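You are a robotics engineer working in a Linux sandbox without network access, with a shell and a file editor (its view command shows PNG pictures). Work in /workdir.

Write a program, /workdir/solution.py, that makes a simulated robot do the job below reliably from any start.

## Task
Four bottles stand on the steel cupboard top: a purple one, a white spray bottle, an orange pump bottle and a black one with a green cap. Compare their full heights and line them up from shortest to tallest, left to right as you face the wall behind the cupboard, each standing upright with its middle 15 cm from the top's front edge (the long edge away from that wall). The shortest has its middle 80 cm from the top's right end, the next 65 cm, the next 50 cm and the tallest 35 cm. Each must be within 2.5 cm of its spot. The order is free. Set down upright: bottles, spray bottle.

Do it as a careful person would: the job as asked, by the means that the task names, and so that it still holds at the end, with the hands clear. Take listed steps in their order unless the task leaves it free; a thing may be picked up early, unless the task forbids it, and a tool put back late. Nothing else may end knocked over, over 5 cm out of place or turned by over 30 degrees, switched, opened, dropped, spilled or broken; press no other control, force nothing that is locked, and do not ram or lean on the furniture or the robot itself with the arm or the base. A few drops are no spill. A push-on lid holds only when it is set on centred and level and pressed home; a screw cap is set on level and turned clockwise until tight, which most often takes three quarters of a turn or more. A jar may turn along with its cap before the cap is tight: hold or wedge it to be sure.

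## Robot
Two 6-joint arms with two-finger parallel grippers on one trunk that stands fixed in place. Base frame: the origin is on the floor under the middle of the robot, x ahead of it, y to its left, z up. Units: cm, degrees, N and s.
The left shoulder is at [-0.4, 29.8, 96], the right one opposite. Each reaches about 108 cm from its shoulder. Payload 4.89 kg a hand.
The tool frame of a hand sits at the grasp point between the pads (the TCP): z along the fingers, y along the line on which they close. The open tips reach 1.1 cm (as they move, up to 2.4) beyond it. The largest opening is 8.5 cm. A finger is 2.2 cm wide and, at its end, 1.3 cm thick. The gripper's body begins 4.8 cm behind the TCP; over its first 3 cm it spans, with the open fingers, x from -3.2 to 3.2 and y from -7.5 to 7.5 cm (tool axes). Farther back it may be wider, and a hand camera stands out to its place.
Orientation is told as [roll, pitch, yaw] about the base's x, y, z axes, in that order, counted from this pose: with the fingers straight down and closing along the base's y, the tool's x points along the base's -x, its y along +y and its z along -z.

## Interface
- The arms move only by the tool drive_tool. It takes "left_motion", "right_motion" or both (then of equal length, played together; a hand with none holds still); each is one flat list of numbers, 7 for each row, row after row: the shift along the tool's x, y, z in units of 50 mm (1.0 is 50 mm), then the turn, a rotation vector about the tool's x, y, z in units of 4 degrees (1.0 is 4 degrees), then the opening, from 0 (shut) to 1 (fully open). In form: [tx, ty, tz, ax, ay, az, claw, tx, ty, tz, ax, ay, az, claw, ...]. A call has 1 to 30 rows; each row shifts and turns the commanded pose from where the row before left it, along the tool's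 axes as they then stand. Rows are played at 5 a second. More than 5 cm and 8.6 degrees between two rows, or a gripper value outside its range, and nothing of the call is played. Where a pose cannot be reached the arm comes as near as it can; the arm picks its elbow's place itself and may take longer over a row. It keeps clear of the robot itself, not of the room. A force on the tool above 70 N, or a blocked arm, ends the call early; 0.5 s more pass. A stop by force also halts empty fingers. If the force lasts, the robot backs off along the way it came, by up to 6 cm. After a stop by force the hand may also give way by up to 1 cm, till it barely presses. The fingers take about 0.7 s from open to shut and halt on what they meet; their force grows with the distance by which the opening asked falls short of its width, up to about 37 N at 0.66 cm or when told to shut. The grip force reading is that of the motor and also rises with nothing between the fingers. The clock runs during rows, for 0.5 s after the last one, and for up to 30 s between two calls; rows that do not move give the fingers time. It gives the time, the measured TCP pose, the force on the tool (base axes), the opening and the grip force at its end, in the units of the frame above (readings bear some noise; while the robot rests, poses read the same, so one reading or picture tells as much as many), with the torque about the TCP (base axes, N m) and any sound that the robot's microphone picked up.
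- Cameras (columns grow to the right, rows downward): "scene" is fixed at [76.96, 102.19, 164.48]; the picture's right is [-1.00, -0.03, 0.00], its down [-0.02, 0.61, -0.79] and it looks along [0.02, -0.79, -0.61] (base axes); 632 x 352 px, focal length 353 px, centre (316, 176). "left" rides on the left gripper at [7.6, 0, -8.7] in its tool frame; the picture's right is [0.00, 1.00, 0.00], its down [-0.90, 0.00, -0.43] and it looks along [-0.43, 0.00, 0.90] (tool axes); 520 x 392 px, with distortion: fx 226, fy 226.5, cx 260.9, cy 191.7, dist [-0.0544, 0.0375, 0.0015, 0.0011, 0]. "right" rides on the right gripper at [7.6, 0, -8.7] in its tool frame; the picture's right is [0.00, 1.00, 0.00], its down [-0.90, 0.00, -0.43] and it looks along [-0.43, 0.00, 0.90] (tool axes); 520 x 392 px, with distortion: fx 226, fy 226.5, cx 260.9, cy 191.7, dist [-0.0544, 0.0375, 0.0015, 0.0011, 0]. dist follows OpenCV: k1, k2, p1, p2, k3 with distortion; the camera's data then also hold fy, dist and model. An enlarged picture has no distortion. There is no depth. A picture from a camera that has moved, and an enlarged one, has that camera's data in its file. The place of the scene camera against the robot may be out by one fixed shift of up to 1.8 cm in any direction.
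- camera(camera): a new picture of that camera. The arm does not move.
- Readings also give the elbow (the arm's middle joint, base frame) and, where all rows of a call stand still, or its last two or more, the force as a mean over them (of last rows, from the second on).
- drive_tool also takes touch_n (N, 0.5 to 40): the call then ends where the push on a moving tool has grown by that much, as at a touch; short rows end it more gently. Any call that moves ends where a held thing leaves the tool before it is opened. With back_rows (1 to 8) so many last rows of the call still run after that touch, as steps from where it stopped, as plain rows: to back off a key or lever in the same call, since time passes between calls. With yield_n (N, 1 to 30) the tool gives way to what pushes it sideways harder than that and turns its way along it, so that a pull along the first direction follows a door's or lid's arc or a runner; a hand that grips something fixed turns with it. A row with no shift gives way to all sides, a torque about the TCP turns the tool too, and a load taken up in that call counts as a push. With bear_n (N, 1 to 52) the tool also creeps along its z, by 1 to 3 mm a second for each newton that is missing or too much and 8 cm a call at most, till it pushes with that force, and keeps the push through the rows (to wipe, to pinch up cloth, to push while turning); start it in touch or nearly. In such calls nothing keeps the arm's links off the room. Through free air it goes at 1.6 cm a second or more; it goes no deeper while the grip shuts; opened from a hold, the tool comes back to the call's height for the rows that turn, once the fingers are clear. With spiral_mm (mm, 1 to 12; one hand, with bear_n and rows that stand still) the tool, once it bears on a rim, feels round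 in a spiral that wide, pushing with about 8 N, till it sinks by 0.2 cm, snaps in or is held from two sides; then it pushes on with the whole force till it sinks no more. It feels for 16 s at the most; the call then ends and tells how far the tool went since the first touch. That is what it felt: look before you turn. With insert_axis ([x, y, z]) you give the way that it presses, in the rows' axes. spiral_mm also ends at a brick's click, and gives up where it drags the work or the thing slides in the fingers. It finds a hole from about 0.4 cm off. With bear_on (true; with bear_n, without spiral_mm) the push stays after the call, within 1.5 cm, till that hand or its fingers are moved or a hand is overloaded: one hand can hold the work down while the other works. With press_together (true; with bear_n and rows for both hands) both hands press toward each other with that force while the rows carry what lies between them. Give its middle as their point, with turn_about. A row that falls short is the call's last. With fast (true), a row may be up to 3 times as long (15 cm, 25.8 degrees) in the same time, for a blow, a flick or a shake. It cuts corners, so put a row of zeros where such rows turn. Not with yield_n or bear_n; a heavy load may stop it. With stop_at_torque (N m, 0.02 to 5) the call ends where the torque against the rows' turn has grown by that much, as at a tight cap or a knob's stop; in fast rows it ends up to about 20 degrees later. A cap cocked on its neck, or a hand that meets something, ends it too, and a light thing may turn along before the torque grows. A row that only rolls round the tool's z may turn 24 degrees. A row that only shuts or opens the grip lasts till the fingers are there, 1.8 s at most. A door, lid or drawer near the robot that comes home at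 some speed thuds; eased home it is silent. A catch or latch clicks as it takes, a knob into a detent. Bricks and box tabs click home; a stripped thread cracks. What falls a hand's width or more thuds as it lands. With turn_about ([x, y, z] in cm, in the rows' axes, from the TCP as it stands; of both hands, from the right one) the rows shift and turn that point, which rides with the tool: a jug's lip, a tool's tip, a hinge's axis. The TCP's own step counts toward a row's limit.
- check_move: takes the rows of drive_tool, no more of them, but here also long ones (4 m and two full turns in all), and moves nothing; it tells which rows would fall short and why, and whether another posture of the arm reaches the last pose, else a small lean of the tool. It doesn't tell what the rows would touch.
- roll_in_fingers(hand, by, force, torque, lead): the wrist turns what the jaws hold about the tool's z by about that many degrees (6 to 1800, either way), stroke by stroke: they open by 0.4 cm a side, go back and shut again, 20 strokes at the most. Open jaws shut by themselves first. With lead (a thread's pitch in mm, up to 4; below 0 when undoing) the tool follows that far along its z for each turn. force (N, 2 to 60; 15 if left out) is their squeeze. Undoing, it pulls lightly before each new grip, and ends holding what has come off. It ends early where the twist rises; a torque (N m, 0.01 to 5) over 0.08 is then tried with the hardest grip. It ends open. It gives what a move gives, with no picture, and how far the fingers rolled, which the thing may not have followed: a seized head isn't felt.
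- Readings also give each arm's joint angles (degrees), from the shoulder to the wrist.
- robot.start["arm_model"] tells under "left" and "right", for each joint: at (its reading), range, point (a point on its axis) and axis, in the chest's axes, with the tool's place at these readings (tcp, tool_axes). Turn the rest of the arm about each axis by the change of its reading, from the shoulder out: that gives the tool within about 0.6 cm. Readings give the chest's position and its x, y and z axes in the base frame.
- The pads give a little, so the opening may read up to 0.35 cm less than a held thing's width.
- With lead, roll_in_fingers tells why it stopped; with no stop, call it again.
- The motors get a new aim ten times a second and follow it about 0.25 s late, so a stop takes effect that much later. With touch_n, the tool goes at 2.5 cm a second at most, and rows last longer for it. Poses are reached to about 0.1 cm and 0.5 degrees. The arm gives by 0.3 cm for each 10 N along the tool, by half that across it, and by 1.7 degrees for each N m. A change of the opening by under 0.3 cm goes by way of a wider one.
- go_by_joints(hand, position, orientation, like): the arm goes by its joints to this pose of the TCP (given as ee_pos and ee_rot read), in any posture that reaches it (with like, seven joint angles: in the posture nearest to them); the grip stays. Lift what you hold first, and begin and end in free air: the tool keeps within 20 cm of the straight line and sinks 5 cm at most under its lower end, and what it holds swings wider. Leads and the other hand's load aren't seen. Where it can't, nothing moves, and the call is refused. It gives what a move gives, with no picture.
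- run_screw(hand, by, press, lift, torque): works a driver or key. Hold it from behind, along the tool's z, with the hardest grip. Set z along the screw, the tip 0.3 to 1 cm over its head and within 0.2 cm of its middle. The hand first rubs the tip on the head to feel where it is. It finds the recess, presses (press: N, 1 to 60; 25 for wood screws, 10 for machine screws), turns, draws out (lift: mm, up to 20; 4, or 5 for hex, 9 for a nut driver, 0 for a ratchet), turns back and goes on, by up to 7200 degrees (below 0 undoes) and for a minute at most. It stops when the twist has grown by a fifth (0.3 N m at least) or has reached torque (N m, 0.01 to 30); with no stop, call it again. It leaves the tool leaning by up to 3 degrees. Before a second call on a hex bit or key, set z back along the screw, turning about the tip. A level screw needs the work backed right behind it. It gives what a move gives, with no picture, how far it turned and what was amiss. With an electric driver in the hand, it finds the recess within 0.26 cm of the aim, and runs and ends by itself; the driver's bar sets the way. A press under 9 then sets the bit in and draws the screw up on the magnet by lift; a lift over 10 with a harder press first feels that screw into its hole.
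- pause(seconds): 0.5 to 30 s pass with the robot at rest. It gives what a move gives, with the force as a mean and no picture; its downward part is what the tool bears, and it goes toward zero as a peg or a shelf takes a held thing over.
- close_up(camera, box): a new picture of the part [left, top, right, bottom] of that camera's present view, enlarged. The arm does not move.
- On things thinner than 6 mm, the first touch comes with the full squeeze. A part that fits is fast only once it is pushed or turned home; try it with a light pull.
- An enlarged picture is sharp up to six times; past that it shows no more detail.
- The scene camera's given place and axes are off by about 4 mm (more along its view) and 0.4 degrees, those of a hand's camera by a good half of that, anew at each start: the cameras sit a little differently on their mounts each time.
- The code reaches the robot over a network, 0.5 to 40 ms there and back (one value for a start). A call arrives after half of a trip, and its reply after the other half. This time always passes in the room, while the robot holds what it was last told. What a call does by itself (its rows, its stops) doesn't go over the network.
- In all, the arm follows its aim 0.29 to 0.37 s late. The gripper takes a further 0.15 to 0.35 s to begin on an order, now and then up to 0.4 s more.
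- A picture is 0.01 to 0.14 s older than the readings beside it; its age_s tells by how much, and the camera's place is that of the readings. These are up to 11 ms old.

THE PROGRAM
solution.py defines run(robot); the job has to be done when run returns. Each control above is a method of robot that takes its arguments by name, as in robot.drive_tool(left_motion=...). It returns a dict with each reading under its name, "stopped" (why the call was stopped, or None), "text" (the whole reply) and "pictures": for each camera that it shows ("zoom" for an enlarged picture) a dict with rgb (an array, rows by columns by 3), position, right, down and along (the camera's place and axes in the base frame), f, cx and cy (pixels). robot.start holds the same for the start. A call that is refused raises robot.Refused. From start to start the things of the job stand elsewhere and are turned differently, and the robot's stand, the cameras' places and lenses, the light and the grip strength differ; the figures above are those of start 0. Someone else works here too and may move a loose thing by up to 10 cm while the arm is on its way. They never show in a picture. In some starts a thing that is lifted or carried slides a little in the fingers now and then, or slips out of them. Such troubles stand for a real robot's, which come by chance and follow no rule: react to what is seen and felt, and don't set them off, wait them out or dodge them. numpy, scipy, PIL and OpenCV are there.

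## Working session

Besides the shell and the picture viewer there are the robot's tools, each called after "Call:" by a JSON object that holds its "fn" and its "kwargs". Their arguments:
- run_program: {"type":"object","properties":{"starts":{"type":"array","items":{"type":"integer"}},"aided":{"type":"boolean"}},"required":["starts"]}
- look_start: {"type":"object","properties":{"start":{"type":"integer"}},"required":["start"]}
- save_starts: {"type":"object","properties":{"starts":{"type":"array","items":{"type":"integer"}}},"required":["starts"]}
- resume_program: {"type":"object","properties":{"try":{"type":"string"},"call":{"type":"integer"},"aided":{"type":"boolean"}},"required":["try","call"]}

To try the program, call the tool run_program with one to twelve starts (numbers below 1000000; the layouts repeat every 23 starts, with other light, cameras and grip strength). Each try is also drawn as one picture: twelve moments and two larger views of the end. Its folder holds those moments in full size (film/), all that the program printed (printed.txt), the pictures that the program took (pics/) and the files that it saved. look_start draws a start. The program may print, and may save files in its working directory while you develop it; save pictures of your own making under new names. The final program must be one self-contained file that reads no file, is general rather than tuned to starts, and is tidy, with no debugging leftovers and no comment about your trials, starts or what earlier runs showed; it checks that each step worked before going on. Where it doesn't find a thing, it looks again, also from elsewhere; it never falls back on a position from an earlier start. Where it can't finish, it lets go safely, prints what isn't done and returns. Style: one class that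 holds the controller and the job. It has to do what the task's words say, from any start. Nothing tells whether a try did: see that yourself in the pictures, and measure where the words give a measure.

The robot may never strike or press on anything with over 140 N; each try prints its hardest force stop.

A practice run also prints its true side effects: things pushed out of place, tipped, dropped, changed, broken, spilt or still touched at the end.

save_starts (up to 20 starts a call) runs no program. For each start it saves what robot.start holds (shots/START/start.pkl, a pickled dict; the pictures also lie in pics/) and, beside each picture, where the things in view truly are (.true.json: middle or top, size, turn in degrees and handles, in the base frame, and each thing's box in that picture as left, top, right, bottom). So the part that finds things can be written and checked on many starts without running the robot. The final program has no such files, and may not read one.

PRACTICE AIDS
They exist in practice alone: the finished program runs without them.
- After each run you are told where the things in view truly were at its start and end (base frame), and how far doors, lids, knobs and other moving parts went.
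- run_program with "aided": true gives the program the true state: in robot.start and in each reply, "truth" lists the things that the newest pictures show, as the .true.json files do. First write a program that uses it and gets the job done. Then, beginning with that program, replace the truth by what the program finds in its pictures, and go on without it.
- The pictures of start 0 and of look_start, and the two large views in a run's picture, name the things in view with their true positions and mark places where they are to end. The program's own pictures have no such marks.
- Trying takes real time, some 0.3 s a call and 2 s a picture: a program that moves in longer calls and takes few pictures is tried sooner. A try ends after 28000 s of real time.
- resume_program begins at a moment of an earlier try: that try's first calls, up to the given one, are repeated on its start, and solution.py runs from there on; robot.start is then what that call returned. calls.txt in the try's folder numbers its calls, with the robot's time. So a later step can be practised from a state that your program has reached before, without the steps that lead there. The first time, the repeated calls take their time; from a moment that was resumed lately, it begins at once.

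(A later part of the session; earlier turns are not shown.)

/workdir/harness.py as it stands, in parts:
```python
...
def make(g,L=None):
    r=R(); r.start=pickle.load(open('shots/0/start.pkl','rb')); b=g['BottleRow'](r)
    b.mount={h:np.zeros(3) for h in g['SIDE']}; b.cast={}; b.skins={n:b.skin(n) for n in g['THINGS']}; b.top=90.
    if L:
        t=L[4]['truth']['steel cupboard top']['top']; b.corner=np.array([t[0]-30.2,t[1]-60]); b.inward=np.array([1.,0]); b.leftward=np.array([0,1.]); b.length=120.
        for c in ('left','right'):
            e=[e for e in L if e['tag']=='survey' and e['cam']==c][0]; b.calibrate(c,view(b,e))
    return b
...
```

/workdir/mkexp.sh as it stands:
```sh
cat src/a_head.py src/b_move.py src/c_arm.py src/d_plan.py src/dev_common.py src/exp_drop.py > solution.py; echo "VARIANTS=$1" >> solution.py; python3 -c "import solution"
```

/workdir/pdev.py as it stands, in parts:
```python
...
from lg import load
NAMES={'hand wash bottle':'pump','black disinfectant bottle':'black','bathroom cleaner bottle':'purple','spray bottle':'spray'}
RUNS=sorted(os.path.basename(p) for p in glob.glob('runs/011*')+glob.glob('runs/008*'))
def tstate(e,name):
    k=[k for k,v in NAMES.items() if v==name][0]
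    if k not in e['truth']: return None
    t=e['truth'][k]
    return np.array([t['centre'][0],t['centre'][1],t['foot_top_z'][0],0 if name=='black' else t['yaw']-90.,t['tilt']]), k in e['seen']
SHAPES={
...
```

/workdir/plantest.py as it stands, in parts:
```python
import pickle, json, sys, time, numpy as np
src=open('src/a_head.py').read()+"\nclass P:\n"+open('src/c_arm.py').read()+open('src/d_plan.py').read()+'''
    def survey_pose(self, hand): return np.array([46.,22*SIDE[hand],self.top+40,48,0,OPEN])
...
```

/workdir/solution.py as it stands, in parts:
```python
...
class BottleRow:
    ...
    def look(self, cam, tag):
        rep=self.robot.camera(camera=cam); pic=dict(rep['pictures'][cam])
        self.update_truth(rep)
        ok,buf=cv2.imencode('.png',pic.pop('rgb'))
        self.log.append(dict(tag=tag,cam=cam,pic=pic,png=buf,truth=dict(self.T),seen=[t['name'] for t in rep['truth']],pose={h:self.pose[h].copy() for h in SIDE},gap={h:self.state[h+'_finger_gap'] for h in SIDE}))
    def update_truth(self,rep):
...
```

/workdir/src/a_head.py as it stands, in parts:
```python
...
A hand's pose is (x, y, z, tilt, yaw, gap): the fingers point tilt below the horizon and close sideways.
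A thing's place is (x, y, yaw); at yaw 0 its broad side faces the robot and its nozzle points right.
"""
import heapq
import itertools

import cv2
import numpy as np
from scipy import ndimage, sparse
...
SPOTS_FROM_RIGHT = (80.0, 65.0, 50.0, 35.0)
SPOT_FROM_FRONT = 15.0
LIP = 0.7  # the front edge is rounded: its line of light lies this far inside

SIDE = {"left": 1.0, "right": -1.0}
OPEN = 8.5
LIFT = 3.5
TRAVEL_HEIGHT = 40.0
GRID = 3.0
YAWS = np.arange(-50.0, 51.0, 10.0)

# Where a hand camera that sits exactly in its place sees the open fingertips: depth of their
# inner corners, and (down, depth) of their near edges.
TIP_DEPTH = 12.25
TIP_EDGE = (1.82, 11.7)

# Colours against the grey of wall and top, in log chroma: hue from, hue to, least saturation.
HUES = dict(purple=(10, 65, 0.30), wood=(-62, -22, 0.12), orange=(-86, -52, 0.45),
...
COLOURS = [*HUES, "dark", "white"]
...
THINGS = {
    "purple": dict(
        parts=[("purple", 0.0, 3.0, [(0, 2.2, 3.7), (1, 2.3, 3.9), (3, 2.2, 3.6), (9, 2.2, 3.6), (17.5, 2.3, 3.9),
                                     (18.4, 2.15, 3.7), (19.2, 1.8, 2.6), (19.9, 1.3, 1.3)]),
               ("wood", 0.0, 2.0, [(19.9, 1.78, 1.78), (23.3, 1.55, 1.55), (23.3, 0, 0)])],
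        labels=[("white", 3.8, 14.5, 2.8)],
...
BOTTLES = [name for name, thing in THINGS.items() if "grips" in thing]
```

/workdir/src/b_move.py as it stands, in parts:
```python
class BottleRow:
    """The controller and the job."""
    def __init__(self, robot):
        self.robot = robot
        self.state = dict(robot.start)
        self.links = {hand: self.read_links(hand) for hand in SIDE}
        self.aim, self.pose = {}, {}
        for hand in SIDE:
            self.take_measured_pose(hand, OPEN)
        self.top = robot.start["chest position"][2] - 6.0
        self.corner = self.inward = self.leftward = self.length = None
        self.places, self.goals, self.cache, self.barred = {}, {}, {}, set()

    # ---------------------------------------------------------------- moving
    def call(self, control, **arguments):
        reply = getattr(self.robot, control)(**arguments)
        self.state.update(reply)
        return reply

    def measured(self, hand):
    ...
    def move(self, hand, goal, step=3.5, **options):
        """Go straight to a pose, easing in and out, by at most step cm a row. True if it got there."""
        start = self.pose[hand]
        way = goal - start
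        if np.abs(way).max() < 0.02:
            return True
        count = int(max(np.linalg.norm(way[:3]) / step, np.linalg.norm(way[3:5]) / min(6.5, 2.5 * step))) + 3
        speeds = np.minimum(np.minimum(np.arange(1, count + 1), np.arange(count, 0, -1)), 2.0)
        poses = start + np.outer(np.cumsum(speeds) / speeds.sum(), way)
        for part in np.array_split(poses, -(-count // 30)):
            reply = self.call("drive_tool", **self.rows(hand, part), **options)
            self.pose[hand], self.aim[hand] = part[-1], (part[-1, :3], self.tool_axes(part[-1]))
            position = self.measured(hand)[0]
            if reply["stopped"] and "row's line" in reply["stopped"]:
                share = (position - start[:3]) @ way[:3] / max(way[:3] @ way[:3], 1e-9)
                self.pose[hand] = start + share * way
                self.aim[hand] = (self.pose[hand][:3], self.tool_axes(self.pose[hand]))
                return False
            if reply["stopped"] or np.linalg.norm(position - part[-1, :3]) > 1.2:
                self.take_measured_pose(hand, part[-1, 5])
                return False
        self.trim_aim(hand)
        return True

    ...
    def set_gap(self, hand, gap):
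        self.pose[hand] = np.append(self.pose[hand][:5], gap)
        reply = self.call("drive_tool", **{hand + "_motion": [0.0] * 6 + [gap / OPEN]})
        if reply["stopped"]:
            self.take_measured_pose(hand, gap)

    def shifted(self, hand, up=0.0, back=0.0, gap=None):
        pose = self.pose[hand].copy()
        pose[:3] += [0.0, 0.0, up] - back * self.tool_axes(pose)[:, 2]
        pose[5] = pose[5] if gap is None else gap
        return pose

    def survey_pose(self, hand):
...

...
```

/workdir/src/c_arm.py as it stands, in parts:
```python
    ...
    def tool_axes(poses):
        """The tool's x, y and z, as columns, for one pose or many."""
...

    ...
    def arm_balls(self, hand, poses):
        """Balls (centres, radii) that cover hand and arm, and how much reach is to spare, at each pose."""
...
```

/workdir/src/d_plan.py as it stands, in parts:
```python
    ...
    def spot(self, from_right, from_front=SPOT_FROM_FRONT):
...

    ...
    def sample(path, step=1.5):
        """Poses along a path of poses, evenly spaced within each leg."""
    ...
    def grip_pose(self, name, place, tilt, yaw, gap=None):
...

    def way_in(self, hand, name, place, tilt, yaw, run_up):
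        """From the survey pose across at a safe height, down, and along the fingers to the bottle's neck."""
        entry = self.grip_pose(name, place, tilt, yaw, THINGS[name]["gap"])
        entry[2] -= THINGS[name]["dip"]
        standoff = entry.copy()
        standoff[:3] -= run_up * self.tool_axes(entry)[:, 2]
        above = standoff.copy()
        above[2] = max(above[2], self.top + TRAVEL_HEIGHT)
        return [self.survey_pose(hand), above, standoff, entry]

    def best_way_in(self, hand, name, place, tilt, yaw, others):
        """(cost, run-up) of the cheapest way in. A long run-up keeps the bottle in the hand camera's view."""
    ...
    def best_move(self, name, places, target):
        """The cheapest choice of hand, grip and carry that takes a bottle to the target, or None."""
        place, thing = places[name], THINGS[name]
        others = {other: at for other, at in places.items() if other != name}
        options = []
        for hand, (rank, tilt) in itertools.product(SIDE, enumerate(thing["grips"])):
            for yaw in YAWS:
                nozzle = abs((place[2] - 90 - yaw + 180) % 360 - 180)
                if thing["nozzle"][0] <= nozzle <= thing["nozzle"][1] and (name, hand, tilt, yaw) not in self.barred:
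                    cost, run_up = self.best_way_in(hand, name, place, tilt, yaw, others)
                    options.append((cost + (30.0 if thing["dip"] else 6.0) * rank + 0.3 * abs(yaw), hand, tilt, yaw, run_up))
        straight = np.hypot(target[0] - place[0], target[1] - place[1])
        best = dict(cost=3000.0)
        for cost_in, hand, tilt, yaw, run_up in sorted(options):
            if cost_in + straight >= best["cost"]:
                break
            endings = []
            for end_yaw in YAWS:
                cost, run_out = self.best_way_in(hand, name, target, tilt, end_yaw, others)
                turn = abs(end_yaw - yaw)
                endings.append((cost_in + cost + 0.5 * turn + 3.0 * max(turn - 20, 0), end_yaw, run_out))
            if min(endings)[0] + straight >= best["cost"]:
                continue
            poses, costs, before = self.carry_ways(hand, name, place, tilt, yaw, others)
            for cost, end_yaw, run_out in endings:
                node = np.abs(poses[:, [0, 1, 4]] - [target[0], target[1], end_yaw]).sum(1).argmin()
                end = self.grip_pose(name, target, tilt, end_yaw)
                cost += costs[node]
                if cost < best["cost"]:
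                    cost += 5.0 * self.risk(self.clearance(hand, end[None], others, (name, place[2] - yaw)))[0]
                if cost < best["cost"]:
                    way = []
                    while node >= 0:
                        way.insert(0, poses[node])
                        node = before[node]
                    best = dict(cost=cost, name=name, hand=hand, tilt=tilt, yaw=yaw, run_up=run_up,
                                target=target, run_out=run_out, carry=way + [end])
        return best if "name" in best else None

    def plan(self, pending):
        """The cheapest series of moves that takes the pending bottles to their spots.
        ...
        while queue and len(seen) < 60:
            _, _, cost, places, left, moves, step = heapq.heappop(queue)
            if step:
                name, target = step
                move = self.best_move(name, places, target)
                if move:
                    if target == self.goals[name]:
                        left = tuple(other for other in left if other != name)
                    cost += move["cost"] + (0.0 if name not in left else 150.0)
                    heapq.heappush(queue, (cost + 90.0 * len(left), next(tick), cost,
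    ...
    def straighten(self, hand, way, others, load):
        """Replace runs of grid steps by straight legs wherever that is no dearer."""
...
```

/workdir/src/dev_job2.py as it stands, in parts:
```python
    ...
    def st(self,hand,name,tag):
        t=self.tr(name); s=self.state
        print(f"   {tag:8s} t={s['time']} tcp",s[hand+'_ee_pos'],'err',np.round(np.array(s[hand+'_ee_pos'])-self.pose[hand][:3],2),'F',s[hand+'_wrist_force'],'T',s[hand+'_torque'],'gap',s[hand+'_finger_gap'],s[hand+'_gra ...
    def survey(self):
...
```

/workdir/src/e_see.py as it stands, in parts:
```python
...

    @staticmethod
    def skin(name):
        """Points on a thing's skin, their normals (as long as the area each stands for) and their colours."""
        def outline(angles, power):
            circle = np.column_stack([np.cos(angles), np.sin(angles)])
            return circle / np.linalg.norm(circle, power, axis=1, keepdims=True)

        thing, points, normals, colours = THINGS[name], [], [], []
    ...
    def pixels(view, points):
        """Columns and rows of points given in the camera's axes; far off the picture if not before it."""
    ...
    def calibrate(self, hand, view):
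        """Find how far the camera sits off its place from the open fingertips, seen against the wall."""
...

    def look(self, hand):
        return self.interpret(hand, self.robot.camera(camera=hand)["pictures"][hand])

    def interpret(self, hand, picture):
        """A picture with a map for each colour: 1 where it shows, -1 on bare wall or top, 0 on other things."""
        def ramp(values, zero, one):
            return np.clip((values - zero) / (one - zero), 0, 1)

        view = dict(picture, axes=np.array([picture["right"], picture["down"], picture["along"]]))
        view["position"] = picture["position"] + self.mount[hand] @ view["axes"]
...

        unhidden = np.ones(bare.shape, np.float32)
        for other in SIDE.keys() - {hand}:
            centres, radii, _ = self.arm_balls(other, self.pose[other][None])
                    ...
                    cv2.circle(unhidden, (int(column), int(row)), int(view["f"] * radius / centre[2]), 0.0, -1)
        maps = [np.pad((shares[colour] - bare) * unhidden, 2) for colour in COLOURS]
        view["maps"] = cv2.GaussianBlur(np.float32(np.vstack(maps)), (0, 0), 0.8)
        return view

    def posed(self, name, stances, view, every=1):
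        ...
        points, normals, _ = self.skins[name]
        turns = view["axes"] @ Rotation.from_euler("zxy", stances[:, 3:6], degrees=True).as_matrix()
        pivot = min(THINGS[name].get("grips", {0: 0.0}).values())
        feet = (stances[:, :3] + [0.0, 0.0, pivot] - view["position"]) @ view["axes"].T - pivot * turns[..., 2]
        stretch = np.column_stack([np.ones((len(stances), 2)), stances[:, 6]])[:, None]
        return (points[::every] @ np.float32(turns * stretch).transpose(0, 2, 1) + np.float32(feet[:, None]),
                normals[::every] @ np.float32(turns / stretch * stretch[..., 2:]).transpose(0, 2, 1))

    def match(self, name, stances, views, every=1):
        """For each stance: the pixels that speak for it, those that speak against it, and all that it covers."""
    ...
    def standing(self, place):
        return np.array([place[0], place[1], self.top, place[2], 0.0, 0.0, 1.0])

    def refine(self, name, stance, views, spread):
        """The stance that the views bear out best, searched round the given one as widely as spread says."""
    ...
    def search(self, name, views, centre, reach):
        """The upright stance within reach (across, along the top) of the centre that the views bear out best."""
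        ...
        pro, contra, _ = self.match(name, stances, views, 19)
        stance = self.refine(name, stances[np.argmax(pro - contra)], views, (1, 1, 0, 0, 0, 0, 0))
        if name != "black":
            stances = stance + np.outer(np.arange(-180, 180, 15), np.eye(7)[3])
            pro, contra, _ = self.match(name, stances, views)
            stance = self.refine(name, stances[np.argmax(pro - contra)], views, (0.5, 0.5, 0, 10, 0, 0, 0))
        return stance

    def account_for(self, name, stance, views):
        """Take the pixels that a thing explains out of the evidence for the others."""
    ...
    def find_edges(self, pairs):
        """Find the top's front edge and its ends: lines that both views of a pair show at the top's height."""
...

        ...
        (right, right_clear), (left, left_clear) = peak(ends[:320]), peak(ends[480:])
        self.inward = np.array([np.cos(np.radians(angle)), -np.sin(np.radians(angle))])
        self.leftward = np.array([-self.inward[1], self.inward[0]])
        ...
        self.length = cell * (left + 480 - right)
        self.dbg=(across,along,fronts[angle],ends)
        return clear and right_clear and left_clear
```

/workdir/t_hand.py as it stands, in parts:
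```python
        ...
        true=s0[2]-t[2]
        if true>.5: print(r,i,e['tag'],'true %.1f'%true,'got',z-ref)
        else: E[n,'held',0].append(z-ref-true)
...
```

```bash
cd /workdir && cp -r src src_before_job && python3 - <<'E'
import re
def sub(path, old, new, n=1):
    s=open(path).read(); assert s.count(old)>=1, (path, old); open(path,'w').write(s.replace(old,new) if n==0 else s.replace(old,new,n))
# head
sub('src/a_head.py','''A thing's place is (x, y, yaw); at yaw 0 its broad side faces the robot and its nozzle points right.
"""
import heapq
import itertools
''','''A thing's place is (x, y, yaw); at yaw 0 its broad side faces the robot and its nozzle points right.
A stance says more: (x, y, z of the foot, yaw, stretch), where stretch is its height against that of its model.
"""
import heapq
import itertools
from types import SimpleNamespace
''')
sub('src/a_head.py','''LIP = 0.7''','''TOLERANCE = 1.8
LIP = 0.7''')
sub('src/a_head.py','''LIFT = 3.5
TRAVEL_HEIGHT = 40.0
GRID = 3.0
YAWS = np.arange(-50.0, 51.0, 10.0)
''','''LIFT = 3.5
SLIDE = 0.75  # a bottle that hangs this much lower in the fingers is gripped anew
TRAVEL_HEIGHT = 40.0
GRID = 3.0
YAWS = np.arange(-50.0, 51.0, 10.0)
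LOOKS = (22.0, 15.0, 9.0, 5.5, 0.0)  # how far from a bottle the hand stops to look

# Where the left hand looks from: (x, y, height over the top, tilt, yaw). The right hand mirrors it.
STATIONS = dict(survey=(46, 22, TRAVEL_HEIGHT, 48, 0), aside=(50, 52, 44, 48, -28), wall=(46, 22, 48, 42, 0),
                over_edge=(66, 40, 45, 94, 0), before_edge=(52, 30, 48, 80, 0))
''')
s=open('src/a_head.py').read().rstrip()+'\n'; open('src/a_head.py','w').write(s)
# moving
sub('src/b_move.py','''        self.top = robot.start["chest position"][2] - 6.0
        self.corner = self.inward = self.leftward = self.length = None
        self.places, self.goals, self.cache, self.barred = {}, {}, {}, set()
''','''        self.skins = {name: self.skin(name) for name in THINGS}
        self.mount, self.cast = {hand: np.zeros(3) for hand in SIDE}, {}
        # Until the top is measured, these only say where to look: at worktop height, all along the robot's front.
        self.top, self.corner, self.length = 90.0, np.array([54.0, -72.0]), 144.0
        self.inward, self.leftward = np.eye(2)
        self.places, self.goals, self.cache = {}, {}, {}
        self.unseen, self.unsettled = set(), set()
        self.failed, self.barred = set(), set()
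''')
sub('src/b_move.py','''        reply = getattr(self.robot, control)(**arguments)
        self.state.update(reply)
        return reply
''','''        """Run a control and keep its readings. Returns why it stopped early, if it did."""
        try:
            self.state.update(getattr(self.robot, control)(**arguments))
        except self.robot.Refused as refusal:
            return f"refused: {refusal}"
        return self.state["stopped"]
''')
sub('src/b_move.py','reply = self.call("drive_tool", **self.rows','stopped = self.call("drive_tool", **self.rows')
sub('src/b_move.py','''if reply["stopped"] and "row's line" in reply["stopped"]:''','''if stopped and "row's line" in stopped:''')
sub('src/b_move.py','''if reply["stopped"] or np''','''if stopped or np''')
sub('src/b_move.py','''        reply = self.call("drive_tool", **{hand + "_motion": [0.0] * 6 + [gap / OPEN]})
        if reply["stopped"]:
''','''        if self.call("drive_tool", **{hand + "_motion": [0.0] * 6 + [gap / OPEN]}):
''')
s=open('src/b_move.py').read()
s=s[:s.index('    def shifted(')]+'''    def travel(self, hand, goal):
        """Take an empty hand through free air."""
        if not (self.move(hand, goal) or self.move(hand, goal, 1.0, touch_n=10.0)):
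            raise RuntimeError(f"the {hand} arm is blocked")

    def at_height(self, hand, height, gap=None):
        """The hand's pose, but at this height over the top."""
        x, y, _, tilt, yaw, present_gap = self.pose[hand]
        return np.array([x, y, self.top + height, tilt, yaw, present_gap if gap is None else gap])

    def station(self, hand, name):
        x, y, height, tilt, yaw = STATIONS[name]
        return np.array([x, y * SIDE[hand], self.top + height, tilt, yaw * SIDE[hand], OPEN])

'''
open('src/b_move.py','w').write(s)
# planning
P='src/d_plan.py'
sub(P,'self.survey_pose(hand)','self.station(hand, "survey")')
sub(P,'''    def way_in(self''','''    @staticmethod
    def suits(name, place, yaw, slack=0.0):
        """Whether a hand at this yaw keeps clear of the bottle's nozzle and trigger."""
        least, most = THINGS[name]["nozzle"]
        return least - slack <= abs((place[2] - yaw + 90) % 360 - 180) <= most + slack

    def way_in(self''')
sub(P,'''        for hand, (rank, tilt) in itertools.product(SIDE, enumerate(thing["grips"])):
            for yaw in YAWS:
                nozzle = abs((place[2] - 90 - yaw + 180) % 360 - 180)
                if thing["nozzle"][0] <= nozzle <= thing["nozzle"][1] and (name, hand, tilt, yaw) not in self.barred:
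                    cost, run_up = self.best_way_in(hand, name, place, tilt, yaw, others)
                    options.append((cost + (30.0 if thing["dip"] else 6.0) * rank + 0.3 * abs(yaw), hand, tilt, yaw, run_up))
''','''        for hand, (rank, tilt), yaw in itertools.product(SIDE, enumerate(thing["grips"]), YAWS):
            if self.suits(name, place, yaw) and (name, hand, tilt, yaw) not in self.barred:
                cost, run_up = self.best_way_in(hand, name, place, tilt, yaw, others)
                cost += (30.0 if thing["dip"] else 6.0) * rank + 0.3 * abs(yaw)
                options.append((cost, hand, tilt, yaw, run_up))
''')
sub(P,'best = dict(cost=3000.0)','best, limit = None, 3000.0')
sub(P,'best["cost"]','limit',0)
sub(P,'''                cost, run_out = self.best_way_in(hand, name, target, tilt, end_yaw, others)
''','''                cost = self.best_way_in(hand, name, target, tilt, end_yaw, others)[0]
''')
sub(P,'end_yaw, run_out))','end_yaw))')
sub(P,'for cost, end_yaw, run_out in endings','for cost, end_yaw in endings')
sub(P,'''                    best = dict(cost=cost, name=name, hand=hand, tilt=tilt, yaw=yaw, run_up=run_up,
                                target=target, run_out=run_out, carry=way + [end])
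        return best if "name" in best else None
''','''                    best, limit = SimpleNamespace(cost=cost, name=name, hand=hand, tilt=tilt, yaw=yaw, run_up=run_up,
                                                  carry=way[1:] + [end]), cost
        return best
''')
sub(P,'move["cost"]','move.cost')
s=open(P).read().rstrip()+'\n\n'; open(P,'w').write(s)
# seeing
S='src/e_see.py'
sub(S,'''    def look(self, hand):
        return self.interpret(hand, self.robot.camera(camera=hand)["pictures"][hand])

    def interpret(self, hand, picture):
        """A picture with a map for each colour: 1 where it shows, -1 on bare wall or top, 0 on other things."""
''','''    def picture(self, hand):
        return self.robot.camera(camera=hand)["pictures"][hand]

    def look(self, hand, close=False):
        """A new picture with a map for each colour: 1 where it shows, -1 on bare wall or top, 0 on other things.

        Close to a bottle its shaded white can't be told from the wall, so white then counts neither way.
        """
''')
sub(S,'''        view = dict(picture, axes''','''        picture = self.picture(hand)
        view = dict(picture, axes''')
sub(S,'''        maps = [np.pad((shares[colour] - bare) * unhidden, 2) for colour in COLOURS]
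''','''        maps = [np.pad((shares[colour] - bare) * unhidden, 2) for colour in COLOURS]
        maps[COLOURS.index("white")] *= not close
''')
sub(S,'''        turns = view["axes"] @ Rotation.from_euler("zxy", stances[:, 3:6], degrees=True).as_matrix()
        pivot = min(THINGS[name].get("grips", {0: 0.0}).values())
        feet = (stances[:, :3] + [0.0, 0.0, pivot] - view["position"]) @ view["axes"].T - pivot * turns[..., 2]
        stretch = np.column_stack([np.ones((len(stances), 2)), stances[:, 6]])[:, None]
''','''        turns = view["axes"] @ Rotation.from_euler("z", stances[:, 3:4], degrees=True).as_matrix()
        feet = (stances[:, :3] - view["position"]) @ view["axes"].T
        stretch = np.column_stack([np.ones((len(stances), 2)), stances[:, 4]])[:, None]
''')
sub(S,'place[2], 0.0, 0.0, 1.0])','place[2], 1.0])')
sub(S,'(1, 1, 0, 0, 0, 0, 0)','(1, 1, 0, 0, 0)')
sub(S,'np.eye(7)[3]','np.eye(5)[3]')
sub(S,'(0.5, 0.5, 0, 10, 0, 0, 0)','(0.5, 0.5, 0, 10, 0)')
sub(S,'''        self.inward = np.array([np.cos''','''        if not (clear and right_clear and left_clear):
            return False
        self.inward = np.array([np.cos''')
sub(S,'''        self.dbg=(across,along,fronts[angle],ends)
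        return clear and right_clear and left_clear''','''        return True

''')
E
cat > src/f_job.py <<'E'
    # ---------------------------------------------------------------- keeping track

    @staticmethod
    def place_of(stance):
        return float(stance[0]), float(stance[1]), float(stance[3])

    @staticmethod
    def apart(first, second):
        return np.hypot(first[0] - second[0], first[1] - second[1])

    def shows(self, name, stance, views):
        pro, contra, total = self.match(name, stance[None], views)[:, 0]
        return pro > max(contra, 0.12 * total, 100.0)

    def tour(self, hand, stations, shift=0.0):
        """Views from stations over the top, shifted along it; the hand ends at its survey station."""
        views = []
        for station in stations:
            self.travel(hand, self.station(hand, station) + np.array([0.4, SIDE[hand], 0, 0, 0, 0]) * shift)
            self.call("pause", seconds=0.5)
            views.append(self.look(hand))
        self.travel(hand, self.station(hand, "survey"))
        return views

    def locate(self, views):
        """The stances of the things that the views show anywhere on the top."""
        views, stances = [dict(view, maps=view["maps"].copy()) for view in views], {}
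        for name in THINGS:
            stance = self.search(name, views, self.spot(self.length / 2, 30.0), (28.0, self.length / 2 - 2))
            if self.shows(name, stance, views):
                stances[name] = stance
                self.account_for(name, stance, views)
        return stances

    def take_stock(self):
        """Measure the top and the bottles' heights, and give each bottle its spot."""
        for hand in SIDE:
            self.travel(hand, self.at_height(hand, TRAVEL_HEIGHT + 5))
        for hand in SIDE:
            self.travel(hand, self.station(hand, "wall"))
            self.calibrate(hand, self.picture(hand))
        views = [view for hand in SIDE for view in self.tour(hand, ["survey"])]
        for shift in (0.0, 7.0, -7.0):
            pairs = [self.tour(hand, ["over_edge", "before_edge"], shift) for hand in SIDE]
            views += pairs[0] + pairs[1]
            stances = self.locate(views)
            if not stances.keys() >= set(BOTTLES):
                continue
            level = np.median([self.refine(name, stances[name], views, (0.5, 0.5, 1, 0, 0))[2] for name in BOTTLES])
            # Furniture comes in round heights: take one where the measurement allows it.
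            self.top = min(5.0 * round(level / 5), level, key=lambda top: abs(top - level) > 0.8)
            if self.find_edges(pairs):
                break
        else:
            raise RuntimeError("the four bottles and the top's edges could not all be found")
        self.places = {name: self.place_of(stance) for name, stance in stances.items()}
        heights = {name: self.skins[name][0][:, 2].max()
                   * self.refine(name, self.standing(self.places[name]), views, (0.5, 0.5, 0, 0, 0.05))[4]
                   for name in BOTTLES}
        self.goals = dict(zip(sorted(BOTTLES, key=heights.get), map(self.spot, SPOTS_FROM_RIGHT)))
        print("Heights:", ", ".join(f"{name} {heights[name]:.1f} cm" for name in self.goals))

    def survey(self):
        """Bring the places up to date, looking from further stations while a bottle doesn't show.

        A known place was measured from nearer, so it is kept unless the thing has clearly left it.
        """
        for hand in SIDE:
            self.travel(hand, self.station(hand, "survey"))
        views = []
        for station in ("survey", "aside", "before_edge"):
            views += [view for hand in SIDE for view in self.tour(hand, [station])]
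            stances = self.locate(views)
            self.unseen = set(BOTTLES) - stances.keys()
            if not self.unseen:
                break
        for name, stance in stances.items():
            if name not in self.places or self.apart(stance, self.places[name]) > 1.5:
                self.places[name] = self.place_of(stance)

    def sight(self, move, distance):
        """The bottle's place as the working hand sees it from this distance, or None if it isn't there."""
        name = move.name
        views = [self.look(move.hand, close=distance < (1.0 if name == "spray" else 6.0))]
        spread = (0.7, 0.7, 0, 8.0 * (name != "black" and distance > 0), 0)
        stance = self.refine(name, self.standing(self.places[name]), views, spread)
        if self.shows(name, stance, views) and self.apart(stance, self.places[name]) < (2.5 if distance else 1.2):
            return self.place_of(stance)
        return None

    def others(self, move):
        return {name: place for name, place in self.places.items() if name != move.name}

    def others_stay(self, move):
        """Check with the idle hand's camera that none of the other things has been moved."""
        views = [self.look(OTHER[move.hand])]
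        for name, place in self.others(move).items():
            pro, contra, _ = self.match(name, self.standing(place)[None], views)[:, 0]
            if contra > 0.6 * pro:
                stance = self.search(name, views, place, (12.0, 12.0))
                if self.apart(stance, place) > 2.5 and self.shows(name, stance, views):
                    self.places[name] = self.place_of(stance)
                    print(f"The {name} has been moved.")
                    return False
        return True

    def hang(self, move, twist):
        """How much lower than by its grip the bottle seems to hang in the fingers."""
        x, y, z, _, yaw, _ = self.pose[move.hand]
        drops = np.arange(-1.5, 5.0, 0.1)
        stances = [x, y, z - THINGS[move.name]["grips"][move.tilt], yaw + twist, 1.0] - np.outer(drops, np.eye(5)[2])
        pro, contra, _ = self.match(move.name, stances, [self.look(move.hand, close=True)])
        return drops[np.argmax(pro - contra)]

    # ---------------------------------------------------------------- handling

    def closing(self, move):
        """The poses from the way in to the grip, at the hand's place. Under a trigger the fingers rise as they narrow."""
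        thing = THINGS[move.name]
        steps = [(thing["dip"], thing["gap"])]
        if thing["dip"]:
            steps += [(thing["dip"] / 2, thing["width"] + 1.45), (0.0, thing["width"] + 1.0)]
        return [self.at_height(move.hand, thing["grips"][move.tilt] - dip, gap) for dip, gap in steps]

    def approach(self, move):
        """Bring the fingers round the bottle, looking after each step. False if anything isn't as planned."""
        def way(distance):
            return self.way_in(move.hand, move.name, self.places[move.name], move.tilt, move.yaw, distance)

        if not (self.move(move.hand, way(move.run_up)[1]) and self.others_stay(move)):
            return False
        for distance in LOOKS[LOOKS.index(move.run_up):]:
            if not (self.move(move.hand, way(distance)[2], 1.2 + 0.08 * distance) and self.others_stay(move)):
                return False
            place = self.sight(move, distance)
            if place is None:
                return False
            if distance:
                self.places[move.name] = place
                if not (self.suits(move.name, place, move.yaw, 10.0) and self.move(move.hand, way(distance)[2], 1.0)):
                    return False
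        return all(self.move(move.hand, pose, 0.3) for pose in self.closing(move))

    def holds(self, move):
        return self.state[move.hand + "_finger_gap"] > 1.5

    def set_down(self, move):
        """Lower the bottle till the top bears it, slacken the fingers and bring them back to the height of the grip.

        Returns how far the bottle had slid, or None if it has left the fingers.
        """
        hand, height = move.hand, THINGS[move.name]["grips"][move.tilt]
        self.call("pause", seconds=1.0)
        if self.holds(move):
            self.move(hand, self.at_height(hand, height - 1.5), 0.4, touch_n=2.0)
            self.call("pause", seconds=1.0)
        if not self.holds(move):
            return None
        slid, slack = self.pose[hand][2] - self.top - height, self.closing(move)[-1]
        self.set_gap(hand, slack[5])
        self.move(hand, slack, 0.4, touch_n=12.0)
        return slid

    def carry(self, move):
        """Grip the bottle, carry it low over the top to its target and set it down. True if it stands there.

        Whenever it slides, it is set down, gripped anew and carried on.
        """
        hand, name = move.hand, move.name
        twist = self.places[name][2] - move.yaw
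        start = self.grip_pose(name, self.places[name], move.tilt, move.yaw)
        legs = list(self.sample(self.straighten(hand, [start] + move.carry, self.others(move), (name, twist)), 14.0)[1:])
        for _ in range(8):
            self.set_gap(hand, 0.0)
            if abs(self.state[hand + "_finger_gap"] - THINGS[name]["width"]) > 1.1:
                self.set_gap(hand, self.closing(move)[-1][5])
                break
            self.unsettled.add(name)
            hang, clear = self.hang(move, twist), True
            steady = self.move(hand, self.at_height(hand, THINGS[name]["grips"][move.tilt] + LIFT), 0.8)
            while steady and legs:
                clear = self.others_stay(move)
                steady = (clear and self.hang(move, twist) < hang + SLIDE
                          and self.move(hand, np.append(legs[0][:5] + [0, 0, LIFT, 0, 0], 0.0), 1.0, touch_n=2.0))
                legs = legs[1:] if steady else legs
            slid = self.set_down(move)
            self.places[name] = (*map(float, self.pose[hand][:2]), float(self.pose[hand][4] + twist))
            if slid is None:
                print(f"The {name} bottle has slipped out of the fingers.")
                return False
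            if slid < SLIDE:
                self.unsettled.discard(name)
            if not (clear and (legs or name in self.unsettled)):
                break
            print(f"The {name} bottle has slid in the fingers by {slid:.1f} cm; gripping it anew.")
        for pose in reversed(self.closing(move)):
            self.move(hand, pose, 0.3)
        return not legs

    def fetch(self, move):
        """Make one move of the plan and clear the hand. A grip that fails twice isn't tried again."""
        hand, name = move.hand, move.name
        self.travel(OTHER[hand], self.station(OTHER[hand], "aside"))
        here, yaw, run_out, arrived = self.places[name], move.yaw, move.run_up, False
        if self.approach(move):
            arrived = self.carry(move)
            here, yaw = self.places[name], self.pose[hand][4]
            run_out = self.best_way_in(hand, name, here, move.tilt, yaw, self.others(move))[1]
        standoff = self.way_in(hand, name, here, move.tilt, yaw, run_out)[2]
        along = np.append(self.tool_axes(standoff)[:, 2], np.zeros(3))
        self.move(hand, self.pose[hand] - max((self.pose[hand] - standoff) @ along, 0.0) * along, 1.5)
        if arrived:
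            self.places[name] = self.sight(move, run_out) or here
        elif name not in self.unsettled:
            grip = (name, hand, move.tilt, move.yaw)
            (self.barred if grip in self.failed else self.failed).add(grip)
        self.move(hand, self.at_height(hand, max(TRAVEL_HEIGHT, self.pose[hand][2] - self.top)))
        self.travel(hand, self.station(hand, "survey"))

    # ---------------------------------------------------------------- the job

    def pending(self):
        return [name for name, goal in self.goals.items()
                if name in self.unsettled | self.unseen or self.apart(self.places[name], goal) > TOLERANCE]

    def run(self):
        try:
            self.take_stock()
            for _ in range(20):
                moves = self.plan([name for name in self.pending() if name not in self.unseen])
                if not moves:
                    break
                self.fetch(moves[0])
                self.survey()
        except (RuntimeError, self.robot.Refused) as trouble:
            print(f"Stopped: {trouble}.")
        left = self.pending() if self.goals else BOTTLES
        print(f"Not done: {', '.join(left)} not set upright on its spot." if left else "The bottles stand in their row.")


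def run(robot):
    BottleRow(robot).run()
E
sed -i 's/^OPEN = 8.5/OTHER = {"left": "right", "right": "left"}\nOPEN = 8.5/' src/a_head.py
python3 - <<'E'
p='/workdir/src/e_see.py'; s=open(p).read()
old=s[s.index('        for other in SIDE.keys() - {hand}:'):s.index('        maps = [np.pad')]
new='''        centres, radii, _ = self.arm_balls(OTHER[hand], self.pose[OTHER[hand]][None])
        centres = (centres[0] - view["position"]) @ view["axes"].T
        for column, row, centre, radius in zip(*self.pixels(view, centres), centres, radii):
            if centre[2] > 0.5 * np.linalg.norm(centre):
                cv2.circle(unhidden, (int(column), int(row)), int(view["f"] * radius / centre[2]), 0.0, -1)
'''
open(p,'w').write(s.replace(old,new))
E
cat > mk.sh <<'E'
#!/bin/sh
# ./mk.sh [dev]: build solution.py from its parts
cd /workdir; cat src/a_head.py src/b_move.py src/c_arm.py src/d_plan.py src/e_see.py src/f_job.py > solution.py
[ "$1" = dev ] && cat src/dev_trace.py >> solution.py
python3 -m py_compile solution.py && wc -l solution.py
E
chmod +x mk.sh; ./mk.sh; grep -n -B2 -A2 '# -------' solution.py | head -70; python3 -m pyflakes solution.py 2>&1 | head
```

```text
925 solution.py
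113-        self.failed, self.barred = set(), set()
114-
115:    # ---------------------------------------------------------------- moving
116-
117-    def call(self, control, **arguments):
--
192-        return np.array([x, y * SIDE[hand], self.top + height, tilt, yaw * SIDE[hand], OPEN])
193-
194:    # ---------------------------------------------------------------- the arm's body
195-
196-    @staticmethod
--
287-        return np.min([room] + [self.distance(centres, radii, *other) for other in others.items()], 0)
288-
289:    # ---------------------------------------------------------------- planning
290-
291-    def from_front(self, points):
--
479-        return path
480-
481:    # ---------------------------------------------------------------- seeing
482-
483-    @staticmethod
--
682-
683-
684:    # ---------------------------------------------------------------- keeping track
685-
686-    @staticmethod
--
796-        return drops[np.argmax(pro - contra)]
797-
798:    # ---------------------------------------------------------------- handling
799-
800-    def closing(self, move):
--
901-        self.travel(hand, self.station(hand, "survey"))
902-
903:    # ---------------------------------------------------------------- the job
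904-
905-    def pending(self):
python3.13: No module named pyflakes
```

```bash
cd /workdir && python3 - <<'E'
p='src/e_see.py'; s=open(p).read().rstrip()+'\n\n'; open(p,'w').write(s)
E
cat > src/dev_trace.py <<'E'


import pickle, time, traceback
NAMES={'hand wash bottle':'pump','black disinfectant bottle':'black','bathroom cleaner bottle':'purple','spray bottle':'spray'}
class Dev(BottleRow):
    def __init__(s,robot):
        s.T={}; s.log=[]; s.tag='stock'; s.held=None; super().__init__(robot); s.upd(robot.start)
    def upd(s,rep):
        for t in rep.get('truth',[]):
            old=s.T.get(t['name'])
            if old and t['name'] in NAMES and NAMES[t['name']]!=s.held and np.linalg.norm(np.subtract(old['centre'],t['centre']))>0.6:
                print('   !!! TRULY MOVED',t['name'],old['centre'],old['yaw'],'->',t['centre'],t['yaw'],t['tilt'],s.tag,s.state['time'])
            s.T[t['name']]=t
    def err(s,n,place):
        t=[s.T[k] for k,v in NAMES.items() if v==n and k in s.T]
        if not t or place is None: return str(None if place is None else np.round(place,1))
        t=t[0]; dy=0 if n=='black' else (place[2]-t['yaw']+90+90)%180-90
        return 'e(%.1f %.1f %.0f)'%(place[0]-t['centre'][0],place[1]-t['centre'][1],dy)+(' tilt%d'%t['tilt'] if t['tilt']>1 else '')
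    def picture(s,hand):
        rep=s.robot.camera(camera=hand); pic=dict(rep['pictures'][hand]); s.upd(rep)
        s.log.append(dict(tag=s.tag,cam=hand,pic={k:v for k,v in pic.items() if k!='rgb'},png=cv2.imencode('.png',pic['rgb'])[1],truth=dict(s.T),seen=[t['name'] for t in rep.get('truth',[])],pose={h:s.pose[h].copy() for h in SIDE},places=dict(s.places),gap={h:s.state[h+'_finger_gap'] for h in SIDE}))
        return pic
    def call(s,control,**a):
        r=super().call(control,**a)
        if r and "row's line" not in r: print('   !!! STOP',s.tag,r[:200])
        return r
    def move(s,hand,goal,step=3.5,**o):
        r=super().move(hand,goal,step,**o)
        if not r and not o: print('   !!! SHORT',s.tag,np.round(goal,1),np.round(s.pose[hand],1))
        return r
    def take_stock(s):
        super().take_stock(); t=s.T.get('steel cupboard top')
        print('STOCK top',s.top,'corner',np.round(s.corner,1),np.round(s.corner-[t['top'][0]-30.2,t['top'][1]-60],1) if t else '','ang %.2f'%np.degrees(np.arctan2(s.inward[1],s.inward[0])),s.length,{h:np.round(m,2).tolist() for h,m in s.mount.items()},[n+s.err(n,p) for n,p in s.places.items()])
    def locate(s,views):
        r=super().locate(views); print('  locate',len(views),[n+s.err(n,s.place_of(p)) for n,p in r.items()]); return r
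    def survey(s): s.tag='survey'; super().survey(); s.held=None
    def fetch(s,m):
        s.tag='in:'+m.name; print('MOVE t=%s'%s.state['time'],m.name,m.hand,m.tilt,m.yaw,m.run_up,'cost %.0f'%m.cost,np.round(s.places[m.name],1),'->',np.round(m.carry[-1][[0,1,4]],1)); super().fetch(m)
    def approach(s,m):
        r=super().approach(m)
        if not r: print('   !!! ABORT')
        return r
    def shows(s,n,st,V):
        s.last=s.match(n,st[None],V)[:,0]; s.laststance=st; return super().shows(n,st,V)
    def sight(s,m,d):
        old=s.places[m.name]; r=super().sight(m,d); s.log[-1]['d']=d; p,c,t=s.last
        print('   sight',d,s.err(m.name,s.place_of(s.laststance)),'shift %.1f'%s.apart(old,s.laststance),'p %.2f c %.2f'%(p/max(t,1),c/max(t,1)),'' if r else '!!! NONE'); return r
    def carry(s,m): s.tag='carry:'+m.name; s.held=m.name; r=super().carry(m); s.tag='out:'+m.name; return r
    def hang(s,m,tw):
        r=super().hang(m,tw); t=[s.T[k] for k,v in NAMES.items() if v==m.name and k in s.T]
        print('   hang %.1f'%r,'gap',s.state[m.hand+'_finger_gap'],'Fz',s.state[m.hand+'_wrist_force'][2],('true %.1f'%(s.pose[m.hand][2]-THINGS[m.name]['grips'][m.tilt]-t[0]['foot_top_z'][0])+' '+s.err(m.name,(*s.pose[m.hand][:2],s.pose[m.hand][4]+tw))) if t else ''); return r
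    def set_down(s,m):
        r=super().set_down(m); print('   down',None if r is None else round(r,2),np.round(s.pose[m.hand][:2],1),'t',s.state['time']); return r
def run(robot):
    d=Dev(robot)
    try: d.run()
    except Exception: traceback.print_exc(); print('!!! CRASH',traceback.format_exc())
    pickle.dump(d.log,open('log.pkl','wb'))
    print('SUMMARY t',d.state['time'],'pics',len(d.log),[n+d.err(n,g) for n,g in d.goals.items()]); print((' '*99+chr(10))*40)
E
./mk.sh dev
```

```text
983 solution.py
```

Call:
{"fn": "run_program", "kwargs": {"starts": [0,3], "aided": true}}

```text
start 0: the program ran to its end; ended at 1029 s after 667 calls; force stops 0; side effects: none; picture: runs/012_start0/film.png
truly, at the start (base frame, cm): hand wash bottle middle [89.9, -10.7, 96.8], turned 90.0 degrees; steel cupboard top top [84.2, 0.0, 90.0], turned -90.0 degrees; black disinfectant bottle middle [86.9, -49.4, 99.5], turned 140.0 degrees; bathroom cleaner bottle middle [97.2, 48.6, 101.5], turned 90.0 degrees; spray bottle middle [105.0, -14.3, 103.5], turned 90.0 degrees; hand wash bottle pump middle [89.9, -11.7, 105.8], slid to -0.0 (shut 0.0, open 1.3)
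truly, at the end (base frame, cm): hand wash bottle middle [68.7, 19.8, 96.8], turned 90.0 degrees; steel cupboard top top [84.2, 0.0, 90.0], turned -90.0 degrees; black disinfectant bottle middle [68.7, 4.6, 99.5], turned 139.0 degrees; bathroom cleaner bottle middle [97.2, 48.6, 101.5], turned 90.0 degrees; spray bottle middle [105.0, -14.3, 103.5], turned 90.0 degrees; hand wash bottle pump middle [68.8, 18.8, 105.8], slid to -0.0 (shut 0.0, open 1.3); bottle cap middle [68.7, 4.6, 108.4], turned 139.0 degrees
truly, parts that move: hand wash bottle pump slides from 0 (shut) to 13 (open) mm: -0 at the start, -0 to -0 on the way, -0 at the end; spray bottle trigger turns from 0 (shut) to 20 (open) degrees: -0 at the start, -0 to -0 on the way, -0 at the end; left steel cupboard sliding door slides from 0 (shut) to 440 (open) mm: 0 at the start, 0 to 0 on the way, 0 at the end

start 3: the program ran to its end; ended at 1049 s after 702 calls; force stops 0; side effects: none; picture: runs/012_start3/film.png
truly, at the start (base frame, cm): hand wash bottle middle [88.3, -20.0, 96.8], turned 90.0 degrees; steel cupboard top top [84.2, 0.0, 90.0], turned -90.0 degrees; black disinfectant bottle middle [71.4, -29.0, 99.5], turned -64.0 degrees; bathroom cleaner bottle middle [85.8, 0.1, 101.5], turned 90.0 degrees; spray bottle middle [103.6, -4.5, 103.5], turned 90.0 degrees; bottle cap middle [71.4, -29.0, 108.4], turned -64.0 degrees
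truly, at the end (base frame, cm): hand wash bottle middle [69.2, 20.3, 96.8], turned 101.0 degrees; steel cupboard top top [84.2, 0.0, 90.0], turned -90.0 degrees; black disinfectant bottle middle [69.0, 5.3, 99.5], turned -64.0 degrees; bathroom cleaner bottle middle [69.1, -47.7, 101.5], turned 89.0 degrees; spray bottle middle [103.7, -4.6, 103.5], turned 94.0 degrees; hand wash bottle pump middle [69.3, 19.3, 105.8], slid to -0.0 (shut 0.0, open 1.3); bottle cap middle [69.0, 5.3, 108.4], turned -64.0 degrees; bottle cap middle [69.1, -47.7, 111.6], turned 89.0 degrees
truly, parts that move: hand wash bottle pump slides from 0 (shut) to 13 (open) mm: -0 at the start, -0 to -0 on the way, -0 at the end; spray bottle trigger turns from 0 (shut) to 20 (open) degrees: -0 at the start, -0 to -0 on the way, -0 at the end; left steel cupboard sliding door slides from 0 (shut) to 440 (open) mm: 0 at the start, 0 to 0 on the way, 0 at the end
```

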